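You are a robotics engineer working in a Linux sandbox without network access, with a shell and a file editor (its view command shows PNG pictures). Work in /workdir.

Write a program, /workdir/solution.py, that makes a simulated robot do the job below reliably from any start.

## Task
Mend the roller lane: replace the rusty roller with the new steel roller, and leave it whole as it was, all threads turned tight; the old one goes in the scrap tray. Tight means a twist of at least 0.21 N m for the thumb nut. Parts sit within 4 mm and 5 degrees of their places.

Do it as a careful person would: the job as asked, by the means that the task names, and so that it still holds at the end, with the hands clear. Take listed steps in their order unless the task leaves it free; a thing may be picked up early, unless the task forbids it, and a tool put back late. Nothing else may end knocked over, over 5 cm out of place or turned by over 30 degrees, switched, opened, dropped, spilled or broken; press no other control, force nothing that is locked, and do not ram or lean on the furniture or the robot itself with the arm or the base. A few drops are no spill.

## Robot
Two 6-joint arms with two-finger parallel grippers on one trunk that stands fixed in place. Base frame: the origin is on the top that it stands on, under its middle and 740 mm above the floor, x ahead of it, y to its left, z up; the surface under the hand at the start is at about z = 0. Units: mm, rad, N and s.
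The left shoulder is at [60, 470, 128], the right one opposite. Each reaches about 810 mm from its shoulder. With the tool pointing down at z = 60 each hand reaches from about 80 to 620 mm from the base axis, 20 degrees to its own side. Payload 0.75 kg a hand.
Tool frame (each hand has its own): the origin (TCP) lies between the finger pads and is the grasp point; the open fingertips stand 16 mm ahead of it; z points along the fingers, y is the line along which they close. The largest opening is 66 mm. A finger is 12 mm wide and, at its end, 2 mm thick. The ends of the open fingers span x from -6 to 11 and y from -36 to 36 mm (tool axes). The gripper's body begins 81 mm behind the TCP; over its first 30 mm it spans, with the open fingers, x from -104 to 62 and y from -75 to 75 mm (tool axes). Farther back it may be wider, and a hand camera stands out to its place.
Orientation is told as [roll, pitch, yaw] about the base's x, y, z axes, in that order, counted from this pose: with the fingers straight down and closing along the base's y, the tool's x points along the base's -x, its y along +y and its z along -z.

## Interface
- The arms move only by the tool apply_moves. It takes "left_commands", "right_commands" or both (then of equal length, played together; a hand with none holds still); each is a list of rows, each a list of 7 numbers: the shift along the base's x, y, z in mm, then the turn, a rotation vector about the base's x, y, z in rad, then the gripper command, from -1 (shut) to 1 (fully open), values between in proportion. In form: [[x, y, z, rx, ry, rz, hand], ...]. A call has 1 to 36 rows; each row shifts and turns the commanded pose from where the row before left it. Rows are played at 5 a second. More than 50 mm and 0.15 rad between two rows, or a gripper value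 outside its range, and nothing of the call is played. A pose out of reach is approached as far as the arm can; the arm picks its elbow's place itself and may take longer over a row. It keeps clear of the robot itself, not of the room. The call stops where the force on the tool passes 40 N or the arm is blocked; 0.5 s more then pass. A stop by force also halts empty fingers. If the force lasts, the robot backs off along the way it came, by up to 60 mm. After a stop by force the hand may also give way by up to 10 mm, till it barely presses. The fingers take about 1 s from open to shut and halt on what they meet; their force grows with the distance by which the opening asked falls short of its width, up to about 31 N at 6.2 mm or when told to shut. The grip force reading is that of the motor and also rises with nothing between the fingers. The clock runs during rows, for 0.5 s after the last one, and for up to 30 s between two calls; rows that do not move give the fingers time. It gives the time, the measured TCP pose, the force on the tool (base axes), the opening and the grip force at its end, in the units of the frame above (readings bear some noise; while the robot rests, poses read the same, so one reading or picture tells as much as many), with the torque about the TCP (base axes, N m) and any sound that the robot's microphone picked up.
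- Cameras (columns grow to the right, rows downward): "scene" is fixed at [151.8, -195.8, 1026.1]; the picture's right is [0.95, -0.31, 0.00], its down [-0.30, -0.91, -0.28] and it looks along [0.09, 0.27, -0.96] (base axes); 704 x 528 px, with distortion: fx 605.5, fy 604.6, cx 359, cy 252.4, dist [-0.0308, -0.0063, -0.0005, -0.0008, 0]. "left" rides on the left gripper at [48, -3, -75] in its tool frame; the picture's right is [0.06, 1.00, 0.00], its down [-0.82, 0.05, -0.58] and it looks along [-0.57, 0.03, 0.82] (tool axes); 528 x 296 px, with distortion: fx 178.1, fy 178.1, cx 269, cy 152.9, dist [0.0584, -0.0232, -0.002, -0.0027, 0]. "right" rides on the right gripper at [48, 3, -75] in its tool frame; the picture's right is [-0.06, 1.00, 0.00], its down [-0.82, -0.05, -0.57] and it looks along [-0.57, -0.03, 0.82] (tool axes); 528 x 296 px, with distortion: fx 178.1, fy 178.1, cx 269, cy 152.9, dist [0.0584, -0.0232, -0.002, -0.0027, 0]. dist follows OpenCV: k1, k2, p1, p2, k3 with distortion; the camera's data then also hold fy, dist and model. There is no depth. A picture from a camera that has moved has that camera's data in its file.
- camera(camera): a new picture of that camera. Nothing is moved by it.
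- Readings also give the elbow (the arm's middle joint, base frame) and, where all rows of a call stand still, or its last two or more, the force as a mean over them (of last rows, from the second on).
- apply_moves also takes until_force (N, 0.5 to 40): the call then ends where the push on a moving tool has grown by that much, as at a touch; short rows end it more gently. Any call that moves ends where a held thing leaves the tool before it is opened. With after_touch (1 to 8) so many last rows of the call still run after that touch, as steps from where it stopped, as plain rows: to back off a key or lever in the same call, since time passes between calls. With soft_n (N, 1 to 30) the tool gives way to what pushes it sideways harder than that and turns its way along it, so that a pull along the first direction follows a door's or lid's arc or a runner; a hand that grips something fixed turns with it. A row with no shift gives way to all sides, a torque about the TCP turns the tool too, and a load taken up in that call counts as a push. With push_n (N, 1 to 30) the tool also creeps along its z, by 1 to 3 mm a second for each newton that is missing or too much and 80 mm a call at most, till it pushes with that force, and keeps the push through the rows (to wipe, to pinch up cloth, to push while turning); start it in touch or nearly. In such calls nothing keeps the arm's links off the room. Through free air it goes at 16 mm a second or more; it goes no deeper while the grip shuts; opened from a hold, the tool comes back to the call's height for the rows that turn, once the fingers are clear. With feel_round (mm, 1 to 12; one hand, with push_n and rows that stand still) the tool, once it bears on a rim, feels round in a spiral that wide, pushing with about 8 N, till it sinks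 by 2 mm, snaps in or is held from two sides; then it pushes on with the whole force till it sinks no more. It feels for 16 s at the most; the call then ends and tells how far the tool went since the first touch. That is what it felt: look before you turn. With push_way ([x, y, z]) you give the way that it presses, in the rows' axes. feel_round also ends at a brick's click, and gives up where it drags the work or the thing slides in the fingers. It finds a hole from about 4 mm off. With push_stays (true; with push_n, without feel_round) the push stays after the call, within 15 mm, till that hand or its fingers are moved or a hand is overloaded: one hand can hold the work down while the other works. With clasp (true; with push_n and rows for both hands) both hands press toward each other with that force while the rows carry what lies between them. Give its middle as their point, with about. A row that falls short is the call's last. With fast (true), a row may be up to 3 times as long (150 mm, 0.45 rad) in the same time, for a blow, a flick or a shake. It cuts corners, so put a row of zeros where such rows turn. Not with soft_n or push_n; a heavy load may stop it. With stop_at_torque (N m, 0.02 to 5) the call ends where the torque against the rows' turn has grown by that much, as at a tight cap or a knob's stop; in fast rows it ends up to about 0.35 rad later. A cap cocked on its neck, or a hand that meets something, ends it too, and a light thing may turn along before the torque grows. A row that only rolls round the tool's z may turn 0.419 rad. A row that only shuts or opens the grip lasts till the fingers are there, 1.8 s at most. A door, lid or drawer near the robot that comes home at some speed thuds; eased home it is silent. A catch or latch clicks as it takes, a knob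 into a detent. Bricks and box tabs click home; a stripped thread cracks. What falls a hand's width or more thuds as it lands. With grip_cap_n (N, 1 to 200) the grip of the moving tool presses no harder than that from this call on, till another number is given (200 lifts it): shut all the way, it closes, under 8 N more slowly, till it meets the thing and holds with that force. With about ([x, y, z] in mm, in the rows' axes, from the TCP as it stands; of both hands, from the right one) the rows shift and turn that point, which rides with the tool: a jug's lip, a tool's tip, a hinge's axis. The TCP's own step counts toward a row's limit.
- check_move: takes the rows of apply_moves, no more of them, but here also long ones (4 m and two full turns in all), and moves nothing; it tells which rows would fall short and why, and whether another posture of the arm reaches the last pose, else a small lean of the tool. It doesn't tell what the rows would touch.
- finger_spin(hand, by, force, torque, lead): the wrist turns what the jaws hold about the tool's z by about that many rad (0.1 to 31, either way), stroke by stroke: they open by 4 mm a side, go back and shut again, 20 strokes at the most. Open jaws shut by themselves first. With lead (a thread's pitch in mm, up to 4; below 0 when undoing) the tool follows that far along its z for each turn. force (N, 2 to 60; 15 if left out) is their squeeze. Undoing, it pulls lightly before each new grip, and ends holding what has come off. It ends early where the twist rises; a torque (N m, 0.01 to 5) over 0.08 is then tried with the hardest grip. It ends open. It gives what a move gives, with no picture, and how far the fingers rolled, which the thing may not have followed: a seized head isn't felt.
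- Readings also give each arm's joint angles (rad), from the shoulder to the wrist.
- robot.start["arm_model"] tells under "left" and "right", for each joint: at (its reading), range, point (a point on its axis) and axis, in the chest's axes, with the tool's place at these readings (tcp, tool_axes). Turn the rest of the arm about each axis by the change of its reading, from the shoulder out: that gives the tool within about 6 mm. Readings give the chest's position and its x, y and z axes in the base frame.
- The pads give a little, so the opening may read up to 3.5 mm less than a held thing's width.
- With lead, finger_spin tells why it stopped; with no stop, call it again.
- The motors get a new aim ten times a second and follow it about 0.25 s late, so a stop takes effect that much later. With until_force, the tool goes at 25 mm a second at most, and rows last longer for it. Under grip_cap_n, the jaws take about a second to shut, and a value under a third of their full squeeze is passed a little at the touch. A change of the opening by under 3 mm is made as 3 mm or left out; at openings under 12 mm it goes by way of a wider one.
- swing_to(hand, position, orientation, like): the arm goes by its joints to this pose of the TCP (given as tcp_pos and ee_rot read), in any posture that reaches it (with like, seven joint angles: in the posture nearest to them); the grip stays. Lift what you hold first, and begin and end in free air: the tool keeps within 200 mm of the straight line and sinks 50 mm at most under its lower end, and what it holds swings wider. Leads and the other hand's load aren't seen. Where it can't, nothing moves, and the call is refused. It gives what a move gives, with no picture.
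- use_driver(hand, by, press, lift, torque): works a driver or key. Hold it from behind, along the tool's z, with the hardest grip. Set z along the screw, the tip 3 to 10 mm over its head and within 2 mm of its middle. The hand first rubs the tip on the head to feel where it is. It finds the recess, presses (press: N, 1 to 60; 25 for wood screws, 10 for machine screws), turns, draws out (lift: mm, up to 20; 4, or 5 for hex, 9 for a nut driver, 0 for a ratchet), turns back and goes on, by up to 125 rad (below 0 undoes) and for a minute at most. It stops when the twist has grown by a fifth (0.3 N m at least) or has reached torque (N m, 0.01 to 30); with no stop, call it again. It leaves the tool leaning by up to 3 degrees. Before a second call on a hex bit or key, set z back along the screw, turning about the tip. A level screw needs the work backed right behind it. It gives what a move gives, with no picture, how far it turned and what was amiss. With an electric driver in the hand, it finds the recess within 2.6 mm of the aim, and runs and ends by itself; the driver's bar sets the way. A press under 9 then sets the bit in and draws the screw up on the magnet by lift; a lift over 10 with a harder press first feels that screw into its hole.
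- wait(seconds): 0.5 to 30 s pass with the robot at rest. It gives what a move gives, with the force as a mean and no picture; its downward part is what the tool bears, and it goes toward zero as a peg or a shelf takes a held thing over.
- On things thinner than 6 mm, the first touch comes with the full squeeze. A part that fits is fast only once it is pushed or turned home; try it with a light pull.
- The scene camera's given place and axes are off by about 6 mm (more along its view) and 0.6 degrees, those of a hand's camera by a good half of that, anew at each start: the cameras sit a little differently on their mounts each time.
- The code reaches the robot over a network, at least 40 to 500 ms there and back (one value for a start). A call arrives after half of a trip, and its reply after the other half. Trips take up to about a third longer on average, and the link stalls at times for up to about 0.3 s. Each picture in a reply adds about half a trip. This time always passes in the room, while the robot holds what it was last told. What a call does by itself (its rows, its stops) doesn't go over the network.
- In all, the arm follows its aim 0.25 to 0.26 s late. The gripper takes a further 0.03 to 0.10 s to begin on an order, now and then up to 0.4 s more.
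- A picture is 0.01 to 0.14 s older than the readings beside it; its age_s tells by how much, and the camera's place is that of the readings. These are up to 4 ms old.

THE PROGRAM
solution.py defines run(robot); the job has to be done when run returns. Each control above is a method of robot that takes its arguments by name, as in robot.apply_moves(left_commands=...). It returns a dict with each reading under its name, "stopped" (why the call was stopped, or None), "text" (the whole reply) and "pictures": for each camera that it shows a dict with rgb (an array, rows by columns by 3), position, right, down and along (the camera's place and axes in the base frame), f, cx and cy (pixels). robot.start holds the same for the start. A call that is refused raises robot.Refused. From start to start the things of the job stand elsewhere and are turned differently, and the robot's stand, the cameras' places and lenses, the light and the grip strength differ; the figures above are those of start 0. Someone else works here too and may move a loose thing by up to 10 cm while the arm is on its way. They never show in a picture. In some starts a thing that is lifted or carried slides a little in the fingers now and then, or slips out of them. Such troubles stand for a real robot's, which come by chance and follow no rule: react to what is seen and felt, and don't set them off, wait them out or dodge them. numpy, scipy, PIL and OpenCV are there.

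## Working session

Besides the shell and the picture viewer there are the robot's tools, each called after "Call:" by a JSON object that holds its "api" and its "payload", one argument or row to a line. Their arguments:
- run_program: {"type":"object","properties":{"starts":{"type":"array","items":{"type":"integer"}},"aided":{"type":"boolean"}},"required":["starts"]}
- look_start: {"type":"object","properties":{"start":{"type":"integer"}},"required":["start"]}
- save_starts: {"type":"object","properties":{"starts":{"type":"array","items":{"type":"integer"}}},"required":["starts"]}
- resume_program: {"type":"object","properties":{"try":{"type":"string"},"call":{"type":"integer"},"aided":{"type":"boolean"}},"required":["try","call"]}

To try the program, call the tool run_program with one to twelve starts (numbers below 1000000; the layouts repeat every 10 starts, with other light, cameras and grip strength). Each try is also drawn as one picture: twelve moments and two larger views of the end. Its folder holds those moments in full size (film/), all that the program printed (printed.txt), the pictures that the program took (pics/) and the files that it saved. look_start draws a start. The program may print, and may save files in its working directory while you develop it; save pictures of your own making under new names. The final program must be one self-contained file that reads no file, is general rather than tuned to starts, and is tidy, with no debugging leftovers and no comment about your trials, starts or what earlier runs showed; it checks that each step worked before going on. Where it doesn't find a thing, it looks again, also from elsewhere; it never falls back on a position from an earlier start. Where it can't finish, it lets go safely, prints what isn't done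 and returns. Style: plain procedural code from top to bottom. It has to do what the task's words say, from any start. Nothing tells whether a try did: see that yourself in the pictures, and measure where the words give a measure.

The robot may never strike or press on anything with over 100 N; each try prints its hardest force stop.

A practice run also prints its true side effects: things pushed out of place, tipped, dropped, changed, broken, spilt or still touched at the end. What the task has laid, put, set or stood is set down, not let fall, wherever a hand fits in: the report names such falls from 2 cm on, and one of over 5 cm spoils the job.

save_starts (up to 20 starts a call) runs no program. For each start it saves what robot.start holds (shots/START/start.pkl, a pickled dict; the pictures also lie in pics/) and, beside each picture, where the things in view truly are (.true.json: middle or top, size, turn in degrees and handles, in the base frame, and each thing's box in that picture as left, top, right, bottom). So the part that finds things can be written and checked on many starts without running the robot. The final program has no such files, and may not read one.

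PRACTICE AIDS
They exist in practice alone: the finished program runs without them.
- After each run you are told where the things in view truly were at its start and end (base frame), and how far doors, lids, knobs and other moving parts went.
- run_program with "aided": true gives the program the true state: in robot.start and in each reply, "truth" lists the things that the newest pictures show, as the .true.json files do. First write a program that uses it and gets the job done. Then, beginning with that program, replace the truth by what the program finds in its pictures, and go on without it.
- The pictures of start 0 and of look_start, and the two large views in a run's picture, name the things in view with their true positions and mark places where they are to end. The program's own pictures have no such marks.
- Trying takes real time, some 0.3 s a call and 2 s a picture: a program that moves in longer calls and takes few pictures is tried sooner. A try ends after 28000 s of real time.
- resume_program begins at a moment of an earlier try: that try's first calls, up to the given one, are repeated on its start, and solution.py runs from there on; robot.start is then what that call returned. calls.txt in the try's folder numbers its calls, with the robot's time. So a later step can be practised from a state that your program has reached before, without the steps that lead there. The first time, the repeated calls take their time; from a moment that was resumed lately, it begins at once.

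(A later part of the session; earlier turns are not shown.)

View /workdir/dev/z.png

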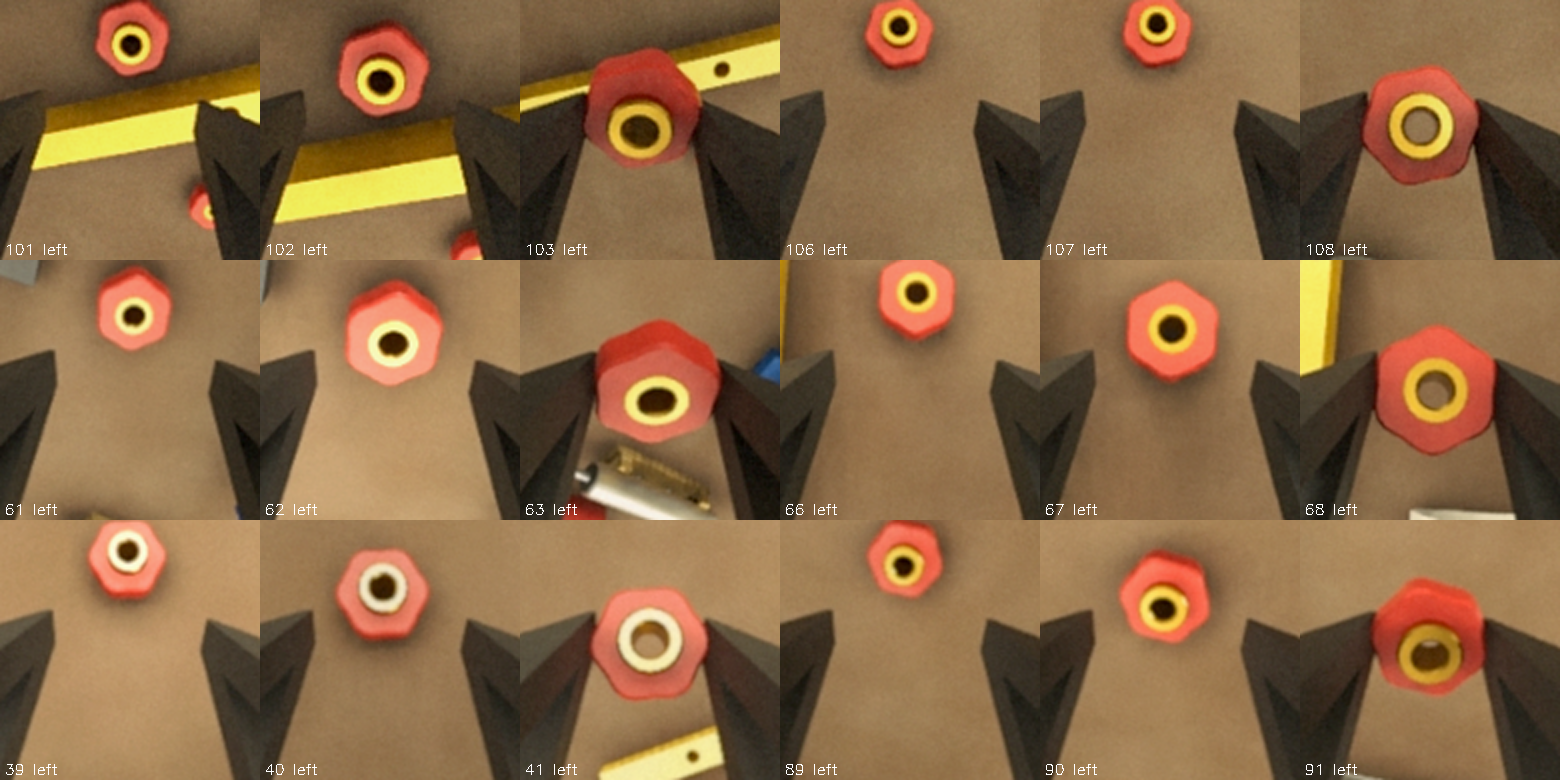

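```bash
cd /workdir && wc -l src/*.py && cat dev/final.sh dev/mk.sh && cat src/c_vision.py
```

```text
   73 src/a_geom.py
  118 src/b_model.py
  291 src/c_vision.py
   63 src/d_fingers.py
  330 src/e_arm.py
  381 src/f_bench.py
  197 src/g_parts.py
  103 src/h_nut.py
  269 src/i_fallen.py
  132 src/y_run.py
 1957 total
#!/bin/bash
cd /workdir; cat src/[a-y]*.py > solution.py; python3 -m py_compile solution.py; wc -l solution.py; md5sum solution.py
#!/bin/bash
# mk.sh runfile [state.pkl]
cd /workdir; (cat src/[a-y]*.py dev/devtail.py; [ -n "$2" ] && python3 dev/embed.py $2; cat $1) > solution.py; python3 -m py_compile solution.py

# ---------------------------------------------------------------- pictures

BROWN = np.float32([125, 94, 59])


def colour_maps(rgb):
    """How much each pixel looks like each material, from 0 to 1. The bench's brown sets the exposure."""
    soft = cv2.GaussianBlur(rgb, (0, 0), 0.6)
    clipped = ramp(soft[..., 0], 220, 242)
    for _ in range(2):
        r, g, b = cv2.split(soft)
        hue, tint = (g - b) / np.maximum(r - b, 4), (r - b) / (r + 10)
        brown = (np.abs(hue - 0.53) < 0.12) & (np.abs(tint - 0.49) < 0.13) & (r > 50)
        if brown.mean() > 0.05:
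            soft = soft * (BROWN / np.median(soft[::3, ::3][brown[::3, ::3]], 0)) ** 0.7
    maps = np.zeros((8,) + r.shape, np.float32)
    maps[BLUE] = ramp((b - r) / (b + 12), 0.12, 0.35)
    glare = np.maximum(0.25 * ramp(r, 190, 240), 0.19 * clipped)
    maps[YELLOW] = ramp(hue, 0.62, 0.72) * ramp(tint + glare, 0.34, 0.46) * ramp(r, 70, 110)
    maps[RED] = ramp(hue, 0.30, 0.18) * ramp(tint, 0.14, 0.26) * ramp(r, 40, 70)
    maps[RUST] = ramp(hue, 0.18, 0.28) * ramp(hue, 0.49, 0.42) * ramp(tint, 0.42, 0.54) * ramp(r, 30, 55)
    plain = (1 - maps[BLUE]) * (1 - maps[RED]) * (1 - maps[YELLOW])
    maps[STEEL] = plain * ramp(tint, 0.45, 0.37) * ramp(g, 45, 80)
    maps[GREY] = plain * ramp(tint, 0.38, 0.26) * ramp(g, 150, 110)
    maps[BENCH] = ramp(tint, 0.35, 0.44) * ramp(tint, 0.68, 0.60) * ramp(hue, 0.36, 0.45) * ramp(hue, 0.72, 0.63)
    maps[HOLE] = -1.5 * np.log(r + g + b + 20)
    return maps


def make_view(picture, gains=1):
    rgb = np.float32(np.minimum(picture["rgb"] * gains, 255 * np.min(gains)))
    T = np.eye(4)
    T[:3, :3] = Rotation.from_matrix(np.array([picture[k] for k in ("right", "down", "along")]).T).as_matrix()
    T[:3, 3] = picture["position"]
    return {"rgb": rgb, "maps": colour_maps(rgb), "T": T, "free": np.ones(rgb.shape[:2], bool),
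            "f": np.array([picture["f"], picture.get("fy", picture["f"])]),
            "c": np.array([picture["cx"], picture["cy"]]),
            "dist": np.array(picture.get("dist", np.zeros(5)), float)}


def distort(view, xy):
    k1, k2, p1, p2, k3 = view["dist"]
    x, y = xy[..., 0], xy[..., 1]
    r2 = x * x + y * y
    q = np.minimum(r2, 3.2)
    k = 1 + q * (k1 + q * (k2 + q * k3))
    return np.stack([x * k + 2 * p1 * x * y + p2 * (r2 + 2 * x * x), y * k + p1 * (r2 + 2 * y * y) + 2 * p2 * x * y], -1)


def project(view, points):
    """Pixels of points given in the camera's frame."""
    xy = np.clip(points[..., :2] / np.maximum(points[..., 2:], 1e-3), -6, 6)
    return distort(view, xy) * view["f"] + view["c"]


def rays(view, pixels):
    """Directions in the camera's frame (z = 1) that the pixels look along."""
    goal = (np.asarray(pixels, float) - view["c"]) / view["f"]
    xy = goal.copy()
    for _ in range(8):
        xy += goal - distort(view, xy)
    return np.concatenate([xy, np.ones(xy.shape[:-1] + (1,))], -1)


def usable(view, pixels, margin=2):
    height, width = view["free"].shape
    x, y = np.round(pixels[..., 0]).astype(int), np.round(pixels[..., 1]).astype(int)
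    inside = (x >= margin) & (x < width - margin) & (y >= margin) & (y < height - margin)
    return inside & view["free"][np.clip(y, 0, height - 1), np.clip(x, 0, width - 1)]


def sample(image, pixels):
    pixels = pixels.astype(np.float32)
    return cv2.remap(image, pixels[..., 0], pixels[..., 1], cv2.INTER_LINEAR, borderMode=cv2.BORDER_REPLICATE)


def cast(things, directions):
    """Depth and material of the first thing that each ray meets. Poses are in the camera's frame."""
    depth = np.full(len(directions), np.inf)
    material = np.full(len(directions), BENCH)
    for body, T in things:
        eye = inv(T)[:3, 3]
        d = T[:3, :3].T @ directions.T
        d[np.abs(d) < 1e-9] = 1e-9
        slowness = 1 / d
        width = np.abs(slowness)
        for axis, centre, half, stuff in body["solids"]:
            o = eye - centre
            middle, reach = -o[:, None] * slowness, half[:, None] * width
            near, far = (middle - reach).max(0), (middle + reach).min(0)
            hit = np.flatnonzero((near < far) & (near > 0) & (near < depth))
            near, far = near[hit], far[hit]
            if axis is not None:
                i, j = (axis + 1) % 3, (axis + 2) % 3
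                a, b = d[i, hit] ** 2 + d[j, hit] ** 2, o[i] * d[i, hit] + o[j] * d[j, hit]
                square = b * b - a * (o[i] ** 2 + o[j] ** 2 - half[i] ** 2)
                root = np.sqrt(np.maximum(square, 0))
                near = np.maximum(near, (-b - root) / a)
                inside = (square > 0) & (near < np.minimum(far, (root - b) / a)) & (near < depth[hit])
                if stuff == HOLE:
                    stuff = np.where(far < (root - b) / a, BEYOND, HOLE)[inside]
                hit, near = hit[inside], near[inside]
            depth[hit], material[hit] = near, stuff
    return depth, material


def outline(body, eye):
    """Points and tangents, about 1 mm apart, on a body's edges and on its cylinders' sides as seen from the eye."""
    points, tangents = [body["points"]], [body["tangents"]]
    for axis, centre, half, stuff in body["solids"]:
        if axis is not None and half[axis] > 3 and stuff != HOLE:
            along, radius = np.eye(3)[axis], half[axis - 1]
            toward = (eye - centre) * (1 - along)
            share = min(radius / norm(toward), 1.0)
            toward = toward / norm(toward)
            for side in (-1, 1):
                rim = centre + radius * (share * toward + side * np.sqrt(1 - share ** 2) * np.cross(along, toward))
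                line = rim + np.outer(np.arange(1 - half[axis], half[axis]), along)
                points.append(line)
                tangents.append(np.tile(along, (len(line), 1)))
    return np.vstack(points), np.vstack(tangents)


def expected_edges(view, body, T, others):
    """The body's edges that should show in the picture, with the materials on their two sides."""
    points, tangents = outline(body, inv(T)[:3, 3])
    seen = apply(T, points)
    pixels = project(view, seen)
    keep = np.flatnonzero((seen[:, 2] > 15) & usable(view, pixels, 4))
    points, tangents, seen, pixels = points[keep], tangents[keep], seen[keep], pixels[keep]
    way = project(view, seen + 0.2 * tangents @ T[:3, :3].T) - pixels
    normals = way[:, ::-1] * [1, -1] / (norm(way, axis=1, keepdims=True) + 1e-9)
    things = [(body, T)] + list(others)
    keep = np.flatnonzero(cast(things, seen / seen[:, 2:])[0] > seen[:, 2] - 0.7)
    cells = pixels[keep] // 4 @ [4, 4000] + np.round(np.arctan2(*normals[keep].T) / (np.pi / 4)) % 4
    keep = keep[np.unique(cells, return_index=True)[1]]
    points, pixels, normals = points[keep], pixels[keep], normals[keep]
    beside = pixels + np.array([-2.2, -0.3, 0.3, 2.2])[:, None, None] * normals
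    stuff = cast(things, rays(view, beside).reshape(-1, 3))[1].reshape(4, -1)
    keep = (stuff[0] == stuff[1]) & (stuff[2] == stuff[3]) & (stuff[1] != stuff[2])
    keep &= (usable(view, beside) & (stuff != BEYOND)).all(0)
    return points[keep], pixels[keep], normals[keep], stuff[1][keep], stuff[2][keep]


def summit(curves, best):
    """Where between its neighbours each curve's peak lies, in steps."""
    a, b, c = (curves[np.arange(len(best)), best + k] for k in (-1, 0, 1))
    return np.clip(0.5 * (a - c) / np.minimum(a - 2 * b + c, -1e-6), -1, 1)


def refine(misses, x, trust, prior, reach):
    """Robust least squares on misses in pixels over a shift and a turn. Returns them and their covariance."""
    for width in np.geomspace(reach, max(0.22 * reach, 0.55), 5):
        miss = misses(x)
        J = np.array([(misses(x + step) - miss) / step.sum() for step in np.diag([1e-2] * 3 + [1e-4] * 3)]).T
        weight = trust / (1 + (miss / width) ** 2) ** 2
        cov = inv(J.T @ (J * weight[:, None]) + prior)
        x = x - cov @ (J.T @ (weight * miss) + prior @ x)
    return x, cov


def find_edges(view, pixels, normals, before, behind, reach):
    """How far along its normal each edge truly lies, and whether it was found."""
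    steps = np.arange(-reach - 3, reach + 3.01, 0.5)
    line = pixels[:, None] + steps[:, None] * normals[:, None]
    maps = np.array([sample(m, line) for m in view["maps"]])
    rows = np.arange(len(pixels))
    sign = maps[before, rows] * (behind != HOLE)[:, None] - maps[behind, rows] * (before != HOLE)[:, None]
    side = normals[:, None, ::-1] * [1, -1]
    colour = sum(sample(view["rgb"], line + k * side) for k in (-0.8, 0, 0.8)) / 3
    count = len(steps) - 12
    contrast = sum(sign[:, 6 - k:6 - k + count] - sign[:, 6 + k:6 + k + count] for k in (2, 3, 4, 5)) / 4
    slope = norm(colour[:, 7:7 + count] - colour[:, 5:5 + count], axis=2)
    peak = (slope >= np.roll(slope, 1, 1)) & (slope >= np.roll(slope, -1, 1)) & usable(view, line[:, 6:6 + count])
    peak[:, [0, -1]] = False
    score = np.where(peak, np.minimum(contrast, 1.5) + 0.5 * slope / (slope + 30) - 0.35 * np.abs(steps[6:-6]) / reach, -9)
    best = np.clip(score.argmax(1), 1, count - 2)
    found = peak[rows, best] & (contrast[rows, best] > 0.45) & (slope[rows, best] > 4)
    return steps[6 + best] + 0.5 * summit(slope, best), found


def fit(view, body, T0, pivot, spread, others=(), reaches=(10, 6, 4, 3)):
    """Refines a body's pose in the camera's frame on the picture's edges.

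    T0 is the pose expected; spread is how far it may be off (or the covariance), along and about the axes of pivot.
    others are bodies with their poses, which hide it or show behind it.
    """
    spread = np.asarray(spread, float)
    prior = inv(spread if spread.ndim == 2 else np.diag(spread ** 2))
    back = inv(pivot)
    x = np.zeros(6)

    def moved(values):
        return pivot @ pose(values[:3], values[3:]) @ back @ T0

    result = {"T": T0, "share": 0.0, "count": 0, "expected": 0, "x": x, "cov": inv(prior)}
    for reach in reaches:
        points, pixels, normals, before, behind = expected_edges(view, body, moved(x), others)
        result["expected"] = max(len(points), result["count"])
        if len(points) < 8:
            return result
        offset, found = find_edges(view, pixels, normals, before, behind, reach)
        if found.sum() < 8:
            return result
        points, normals = points[found], normals[found]
        goal = (pixels[found] * normals).sum(1) + offset[found]

        def misses(values):
            return (project(view, apply(moved(values), points)) * normals).sum(1) - goal

        x, cov = refine(misses, x, 0.4, prior, reach)
        good = np.abs(misses(x)) < 1.2
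        result.update(T=moved(x), share=good.sum() / len(found), count=int(good.sum()), x=x, cov=cov)
    return result


def from_above(view, image, grid, height):
    """A picture's values at the places of a level grid, and which of those the picture shows."""
    seen = apply(inv(view["T"]), np.dstack([grid, np.full(grid.shape[:2], height)]))
    pixels = project(view, seen)
    shown = usable(view, pixels) & (seen[..., 2] > 0.3 * norm(seen, axis=2))
    return sample(image, pixels), shown.astype(np.float32)


def square_grid(centre, cells, size):
    steps = size * np.arange(-cells, cells + 1)
    return np.dstack(np.meshgrid(centre[0] + steps, centre[1] + steps))


def white_balance(picture):
    """A camera's gains that give the bench, the commonest brownish colour within reach, its usual tint."""
    view = make_view(picture)
    grid = np.dstack(np.meshgrid(np.arange(60, 460, 4.0), np.arange(-450, 450, 4.0)))
    colours, shown = from_above(view, cv2.GaussianBlur(view["rgb"], (0, 0), 1.5), grid, 0.0)
    casts = np.log((colours[(shown > 0) & (colours[..., 0] > 45)] + 0.5) / BROWN)
    casts -= casts.mean(1, keepdims=True)
    counts, edges, _ = np.histogram2d(casts[:, 0], casts[:, 2], 60, [(-0.3, 0.3)] * 2)
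    red, blue = edges[list(np.unravel_index(cv2.GaussianBlur(counts, (0, 0), 1.5).argmax(), counts.shape))] + 0.005
    return np.exp([-red, red + blue, -blue])


def top_view(body, grid):
    """Material and height of the body, seen from straight above, at the places of a grid in its frame."""
    material, top = np.full(grid.shape[:-1], BENCH), np.full(grid.shape[:-1], -np.inf)
    for axis, centre, half, stuff in body["solids"]:
        off = np.abs(grid - centre[:2]) / half[:2]
        hit = ((norm(off, axis=-1) if axis == 2 else off.max(-1)) <= 1) & (top < centre[2] + half[2])
        material[hit], top[hit] = stuff, centre[2] + half[2]
    return material, top


def depth_in(mask, size):
    """How far each cell lies inside a mask, in mm."""
    return size * np.minimum(cv2.distanceTransform(np.uint8(mask), cv2.DIST_L2, 5), 1000)


def search(view, thing, near, radius, turns, barred):
    """Looks for a thing that lies level within a radius of a pose, turned by one of the turns.

    Returns the best pose and its score, 1 for a perfect match. barred tells which places to leave out.
    """
    size = 2.0 if thing["half"][1] < 40 else 3.0
    cells, reach = int((norm(thing["half"][:2]) + 24) / size), int(radius / size)
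    material, _ = top_view(thing["body"], square_grid((0, 0), cells, size))
    grid = square_grid(near[:2, 3], cells + reach, size)
    value, shown = from_above(view, view["maps"][BENCH] + view["maps"][RED], grid, near[2, 3])
    foreign = cv2.blur(shown * (1 - value), (7, 7)) > 0.4
    alone = (depth_in(depth_in(foreign, size) < 55, size) > 62) | (thing["kind"] == "lane")
    layers = []
    for stuff in set(range(BLUE, HOLE)) & set(material.ravel()):
        inside = np.float32(material == stuff)
        if inside.sum() > 0.08 * (material != BENCH).sum() and (stuff != YELLOW or thing["kind"] != "nut"):
            away = depth_in(material != stuff, size)
            height = near[2, 3] + np.median([centre[2] for _, centre, _, other in thing["body"]["solids"] if other == stuff])
            value, shown = from_above(view, view["maps"][stuff], grid, height)
            ring = np.float32((away > 8) & (away < 22))
            layers += [(shown * (1.5 * (value * alone) - 0.5), inside / inside.sum()), (-shown * value, ring / ring.sum())]
    places = square_grid(near[:2, 3], reach, size)
    cost = 0.05 * norm(places - near[:2, 3], axis=2) / radius + 9 * barred(places)
    best = (near, -9.0)
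    for turn in turns:
        yaw = yaw_of(near) + turn
        M = cv2.getRotationMatrix2D((cells, cells), -yaw / DEG, 1)
        score = sum(cv2.matchTemplate(image, cv2.warpAffine(mask, M, mask.shape), cv2.TM_CCORR) for image, mask in layers)
        score = 2 * score / len(layers) - cost
        row, column = np.unravel_index(score.argmax(), score.shape)
        if score[row, column] > best[1]:
            best = (flat(*places[row, column], near[2, 3], yaw), float(score[row, column]))
    return best
```

```bash
cd /workdir && cat src/e_arm.py
```

```text
# ---------------------------------------------------------------- the arms
# An arm is a dict. Its joints stick within a dead band round their aim, and its true pose differs from the read
# one by an error that is learnt from the hand camera: joint offsets, a shift of the whole arm and a local rest.

JOINTS = [0, 1, 3, 4, 5, 6]
DEAD_BAND = np.array([4.5, 7.0, 5.0, 2.0, 2.2, 2.5]) / 1000
JOINT_STEP = np.array([1.0, 1.5, 1.5, 2.0, 2.0, 2.0]) / 1000
LOCAL_ERROR = np.array([1.2, 1.2, 1.2, 0.007, 0.007, 0.007])
FULL_OPENING = 66.0
TOUCH = 6.0
POINT_DOWN = pose(turn=(0, np.pi, 0))


def make_arm(robot, hand):
    start = robot.start
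    model = start["arm_model"][hand]
    chest = pose(start["chest position"])
    home = pose(apply(chest, model["tcp"]))
    home[:3, :3] = Rotation.from_matrix(np.array(model["tool_axes"]).T).as_matrix()
    axes = np.array(model["axis"])[JOINTS]
    spread = np.r_[np.array([1.5, 1.5, 1.5, 3, 3, 3]) * DEG, 11, 11, 4, np.array([0.4, 0.4, 1.5]) * DEG, LOCAL_ERROR]
    arm = {"robot": robot, "hand": hand, "home": home, "at": np.array(model["at"])[JOINTS],
           "axes": axes / norm(axes, axis=1, keepdims=True), "points": apply(chest, model["point"])[JOINTS],
           "range": np.array(model["range"])[JOINTS], "grip": 1.0, "held": None, "lead": np.zeros(6), "friction": [0.15],
           "error": np.zeros(18), "cov": np.diag(spread ** 2)}
    note(arm, start)
    arm["aim"], arm["passed"], arm["command"] = arm["q"], arm["q"], None
    arm["seen_from"], arm["shoulder"] = read_pose(arm), arm["points"][0, :2]
    arm["gains"] = white_balance(start["pictures"][hand])
    view = make_view(start["pictures"][hand], arm["gains"])
    arm["mount"] = fit_mount(view, reading(arm, "opening"), inv(read_pose(arm)) @ view["T"])
    return arm


def reading(arm, name):
    return np.array(arm["reply"][arm["hand"] + "_" + name], float)


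def read_pose(arm):
    T = pose(reading(arm, "tcp_pos"))
    T[:3, :3] = Rotation.from_euler("xyz", reading(arm, "ee_rot")).as_matrix()
    return T @ POINT_DOWN


def note(arm, reply):
    """Takes in a reply. The tool's pose is read more finely than the joints, so it refines them."""
    arm["reply"] = reply
    q = reading(arm, "joint angles")[JOINTS]
    T, J = forward(arm, q)
    arm["q"] = q + np.clip(np.linalg.lstsq(J, gap(read_pose(arm), T), rcond=None)[0], -0.004, 0.004)


def forward(arm, q):
    """The tool's pose as read at these joint angles, and its Jacobian."""
    T = np.eye(4)
    axes, points = np.zeros((6, 3)), np.zeros((6, 3))
    for k in range(6):
        axes[k], points[k] = T[:3, :3] @ arm["axes"][k], apply(T, arm["points"][k])
        step = pose(turn=arm["axes"][k] * (q[k] - arm["at"][k]))
        step[:3, 3] = arm["points"][k] - step[:3, :3] @ arm["points"][k]
        T = T @ step
    T = T @ arm["home"]
    return T, np.c_[np.cross(axes, T[:3, 3] - points), axes].T


def shift_terms(lever):
    """What a small shift and turn about a point do to a pose that lies at this lever from it."""
    terms = np.eye(6)
    terms[:3, 3:] = np.cross(np.eye(3), lever).T
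    return terms


def error_terms(T, J):
    return np.c_[J, shift_terms(T[:3, 3] - [300, 0, 0]), np.eye(6)]


def true_forward(arm, q):
    T, J = forward(arm, q)
    return nudged(T, error_terms(T, J) @ arm["error"]), J


def where(arm):
    """The best estimate of the tool's true pose."""
    return true_forward(arm, arm["q"])[0]


def solve(arm, goal, q):
    """The joint angles near q that truly put the tool at the goal, or None."""
    for _ in range(30):
        T, J = true_forward(arm, q)
        miss = gap(goal, T)
        if norm(miss[:3]) < 0.02 and norm(miss[3:]) < 1e-4:
            return q
        step = np.linalg.lstsq(J, miss, rcond=None)[0]
        q = q + step * min(1, 0.4 / np.abs(step).max())
    return None


def posture(arm, goal):
    """The joint angles of the usual posture for a pose, or None if it is out of reach."""
    reach = goal[:2, 3] - arm["shoulder"]
    if not 170 < norm(reach) < 700:
        return None
    q = np.array([np.arctan2(reach[1], reach[0]) * arm["axes"][0, 2], 0.1, 1.5, 0.0, 1.5, 0.0])
    T, J = forward(arm, q)
    turn = T[:3, :3].T @ goal[:3, 0]
    q[5] = np.arctan2(turn[1], turn[0]) * np.sign(J[3:, 5] @ T[:3, 2])
    q = solve(arm, goal, q)
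    if q is None:
        return None
    q[5] = wrap(q[5])
    inside = (q > arm["range"][:, 0] + 0.05) & (q < arm["range"][:, 1] - 0.05)
    return q if inside.all() and q[2] > 0.4 and q[4] > 0.3 else None


def send(arm, steps, **options):
    """Plays steps of the tool. Returns why the arm stopped early, or None."""
    rows = [[float(value) for value in step] + [arm["grip"]] for step in steps]
    for step in steps if arm["command"] is not None else []:
        arm["command"] = pose(turn=step[3:]) @ arm["command"]
    for first in range(0, len(rows), 36):
        note(arm, arm["robot"].apply_moves(**{arm["hand"] + "_commands": rows[first:first + 36]}, **options))
        if arm["reply"]["stopped"]:
            arm["aim"], arm["passed"], arm["lead"] = arm["q"], arm["q"], np.zeros(6)
            if "stop_at_torque" not in options or "measured" in arm["reply"]["stopped"]:
                arm["command"] = None
            break
    part, stopped = arm["held"], arm["reply"]["stopped"]
    if part and (reading(arm, "opening") < 0.6 * part["width"] or "left the tool" in str(stopped)):
        part["at"], part["lost"], arm["held"] = where(arm) @ arm["in_hand"], True, None
        raise Trouble(f"the {part['name']} slipped out of the fingers")
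    return stopped


def follow(arm, path, free=True):
    """Leads the joints along a path of angles, each aim set ahead by the dead band.

    In free air the joints rest one dead band behind their aim, which tells anew where that aim is.
    """
    if free:
        arm["aim"], arm["passed"] = arm["q"] + arm["lead"], arm["q"]
    steps, before = [], forward(arm, arm["aim"])[0]
    for q in path:
        moving = np.abs(q - arm["passed"]) > JOINT_STEP
        arm["lead"] = np.where(moving, np.sign(q - arm["passed"]) * DEAD_BAND, arm["lead"])
        arm["passed"] = np.where(moving, q, arm["passed"])
        arm["aim"] = q + arm["lead"]
        T = forward(arm, arm["aim"])[0]
        step = gap(T, before)
        parts = int(max(norm(step[:3]) / 48, norm(step[3:]) / 0.145)) + 1
        steps += [step / parts] * parts
        before = T
    stopped = send(arm, steps)
    if stopped:
        raise Trouble(f"the {arm['hand']} arm was stopped: {stopped}")


def line(arm, goal, step=15.0, free=True):
    """Moves the tool straight to a pose near by."""
    start, q, path = where(arm), arm["q"], []
    way = gap(goal, start)
    count = int(max(norm(way[:3]) / step, norm(way[3:]) / 0.1)) + 1
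    for k in range(1, count + 1):
        q = solve(arm, nudged(start, way * k / count), q)
        if q is None:
            raise Trouble(f"a pose is out of the {arm['hand']} arm's reach")
        path.append(q)
    follow(arm, path, free)


def route(arm, first, last):
    """Joint angles along a swing that does not sag on its way, and begins and ends gently."""
    low, high = (true_forward(arm, q)[0][2, 3] for q in (first, last))
    count = int(np.max(np.abs(last - first) / [0.07, 0.1, 0.1, 0.12, 0.12, 0.14])) + 2
    path = []
    for share in (1 - np.cos(np.linspace(0, np.pi, count + 1)[1:])) / 2:
        q = first + share * (last - first)
        T = true_forward(arm, q)[0]
        level = solve(arm, raised(T, low + share * (high - low) - T[2, 3]), q)
        path.append(q if level is None else level)
    return path


def settle(arm, goal, within=1.5):
    """Corrects the tool's pose in free air."""
    for _ in range(6):
        miss = gap(goal, where(arm))
        if max(norm(miss[:2]), abs(miss[2]), 130 * norm(miss[3:5]), 100 * abs(miss[5])) < within:
            return
        line(arm, nudged(goal, -0.15 * miss))


def trim(arm, goal, within=0.5):
    """Corrects the tool's place and heading more finely, with the joints of the wrist alone."""
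    for _ in range(6):
        miss = gap(goal, where(arm))[[0, 1, 5]]
        if max(norm(miss[:2]), 110 * abs(miss[2])) < within:
            return
        step = np.linalg.solve(forward(arm, arm["q"])[1][[0, 1, 5], 3:], miss)
        follow(arm, [arm["q"] + np.r_[0, 0, 0, np.clip(0.75 * step, -0.012, 0.012)]])


def backed(T, height):
    """A tool's pose drawn back along its own axis to a height."""
    return T @ pose((0, 0, (height - T[2, 3]) / T[2, 2]))


def lower(arm, goal, step=2.5, stiff_wrist=False, aslant=False):
    """Lowers the tool onto a pose in short steps, till it is there or meets something. Returns how far above it ends.

    With a stiff wrist it goes straight down from where it is, which keeps its place best over a short way.
    Aslant, it goes along its own axis.
    """
    asked = left = height = where(arm)[2, 3] - goal[2, 3]
    start, slope = arm["q"], np.r_[np.linalg.solve(forward(arm, arm["q"])[1][:3, :3], [0, 0, -1]), 0, 0, 0]
    drag = [3.0]
    while left > 0.7 and left - asked < 12:
        asked -= min(step, left)
        if stiff_wrist:
            follow(arm, [start + slope * (height - asked)], free=False)
        else:
            line(arm, backed(goal, goal[2, 3] + asked) if aslant else raised(goal, asked), free=False)
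        before, left = left, where(arm)[2, 3] - goal[2, 3]
        stalled = before - left < 0.4 * min(step, before)
        if reading(arm, "force")[2] - np.median(drag) > (TOUCH if stalled else 1.7 * TOUCH):
            break
        if not stalled:
            drag.append(reading(arm, "force")[2])
    return left


def wiggle(arm, goal, size):
    """Keeps the push, while the wrist leads the tool once round the goal's axis and twists it to and fro."""
    J = forward(arm, arm["q"])[1][[0, 1, 5], 3:]
    miss = gap(goal, where(arm))[[0, 1, 5]]
    angles = np.linspace(0, 2 * np.pi, 14)
    offsets = np.vstack([size * np.c_[np.cos(angles), np.sin(angles), np.sin(3 * angles) / 150], np.zeros(3)])
    push = (arm["aim"] - arm["lead"])[:3]
    follow(arm, [np.r_[push, arm["q"][3:] + np.linalg.solve(J, miss + offset)] for offset in offsets], free=False)


def work_down(arm, goal, height):
    """Lowers the tool to a height above its goal, feeling round whatever is in the way. Returns whether it got there.

    Once the part has gone some way in, what guides it tells its place better than the pictures did.
    """
    size, lowest, top = 0.0, np.inf, where(arm)[2, 3]
    while size < 3:
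        left = lower(arm, raised(goal, -4)) - 4
        if left < height + 2.5:
            return True
        size, lowest = 0.8 if left < lowest - 3 else size + 0.8, min(left, lowest)
        if size < 1 and where(arm)[2, 3] < top - 6:
            goal = nudged(goal, gap(where(arm), goal) * [1, 1, 0, 0, 0, 0])
        wiggle(arm, goal, size)
    return False


def ease(arm):
    """Takes the push off what the tool touches."""
    follow(arm, [arm["q"]], free=False)


def learn_command(arm):
    """Tells the arm a pose outright, in free air. The wrist can turn alone only about the axis that was told."""
    if arm["command"] is None:
        command = read_pose(arm)
        note(arm, arm["robot"].swing_to(hand=arm["hand"], position=list(command[:3, 3] + [0, 0, 8]),
                                        orientation=list(reading(arm, "ee_rot")), like=list(reading(arm, "joint angles"))))
        arm["aim"], arm["passed"], arm["lead"], arm["command"] = arm["q"], arm["q"], np.zeros(6), command


def roll(arm, angle, step=0.4, **options):
    """Turns the wrist alone; a positive angle is anticlockwise, seen from above. Returns why it stopped, or None."""
    T, J = forward(arm, arm["aim"])
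    count = int(abs(angle) / step) + 1
    change = -np.eye(6)[5] * np.sign(J[3:, 5] @ T[:3, 2]) * angle
    arm["aim"], arm["passed"] = arm["aim"] + change, arm["passed"] + change
    arm["lead"][5] = np.copysign(DEAD_BAND[5], change[5])
    axis = (T if arm["command"] is None else arm["command"])[:3, 2]
    return send(arm, [np.r_[0, 0, 0, -axis * angle / count]] * count, **options)


def wrist(arm, q=None):
    """The wrist's angle, anticlockwise as seen from above."""
    T, J = forward(arm, arm["q"] if q is None else q)
    return -(arm["q"] if q is None else q)[5] * np.sign(J[3:, 5] @ T[:3, 2])


def set_grip(arm, opening, **options):
    """Returns the opening that the fingers come to."""
    grip = float(np.clip(2 * opening / FULL_OPENING - 1, -1, 1))
    if grip != arm["grip"]:
        arm["grip"] = grip
        send(arm, [np.zeros(6)], **options)
    return float(reading(arm, "opening"))


def locate(arm, view, thing, doubt, guess=None):
    """Corrects both the arm's error and a thing's pose from a picture. Returns whether the thing was seen there.

    doubt is how far the thing may be off: sideways, in height and in its turn. guess is where it seems to be.
    """
    T, J = forward(arm, arm["q"])
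    terms = error_terms(T, J)
    kept = 0.9 * np.exp(-norm(gap(T, arm["seen_from"]) * [1, 1, 1, 60, 60, 60]) / 150)
    fade = np.r_[np.ones(12), np.full(6, kept)]
    error = arm["error"] * fade
    cov = arm["cov"] * np.outer(fade, fade) + np.diag(np.r_[np.zeros(12), LOCAL_ERROR ** 2 * (1 - kept ** 2)])
    tool = nudged(T, terms @ error)
    play = [doubt[0], doubt[0], doubt[1], 0, 0, doubt[2] * (thing["kind"] != "nut")]
    own = shift_terms(tool[:3, 3] - thing["at"][:3, 3]) * play
    expected = terms @ cov @ terms.T + own @ own.T
    eye = inv(tool @ arm["mount"])
    blur = np.sqrt(np.trace(expected[:3, :3])) + 150 * np.sqrt(np.trace(expected[3:, 3:]))
    result = fit(view, thing["body"], eye @ (thing["at"] if guess is None else guess), eye @ pose(tool[:3, 3]), expected,
                 reaches=(14, 9, 6, 4, 3) if blur > 14 else (10, 6, 4, 3))
    if result["share"] < thing["share"] or result["count"] < 25:
        return False
    gain = cov @ terms.T @ inv(expected)
    arm["error"] = error + gain @ gap(thing["at"] @ inv(result["T"]) @ inv(arm["mount"]), tool)
    arm["cov"], arm["seen_from"] = cov - gain @ (expected - result["cov"]) @ gain.T, T
    view["T"] = where(arm) @ arm["mount"]
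    height = thing["at"][2, 3]
    thing["at"] = levelled(view["T"] @ result["T"])
    if not doubt[1]:
        thing["at"][2, 3] = height
    return True
```

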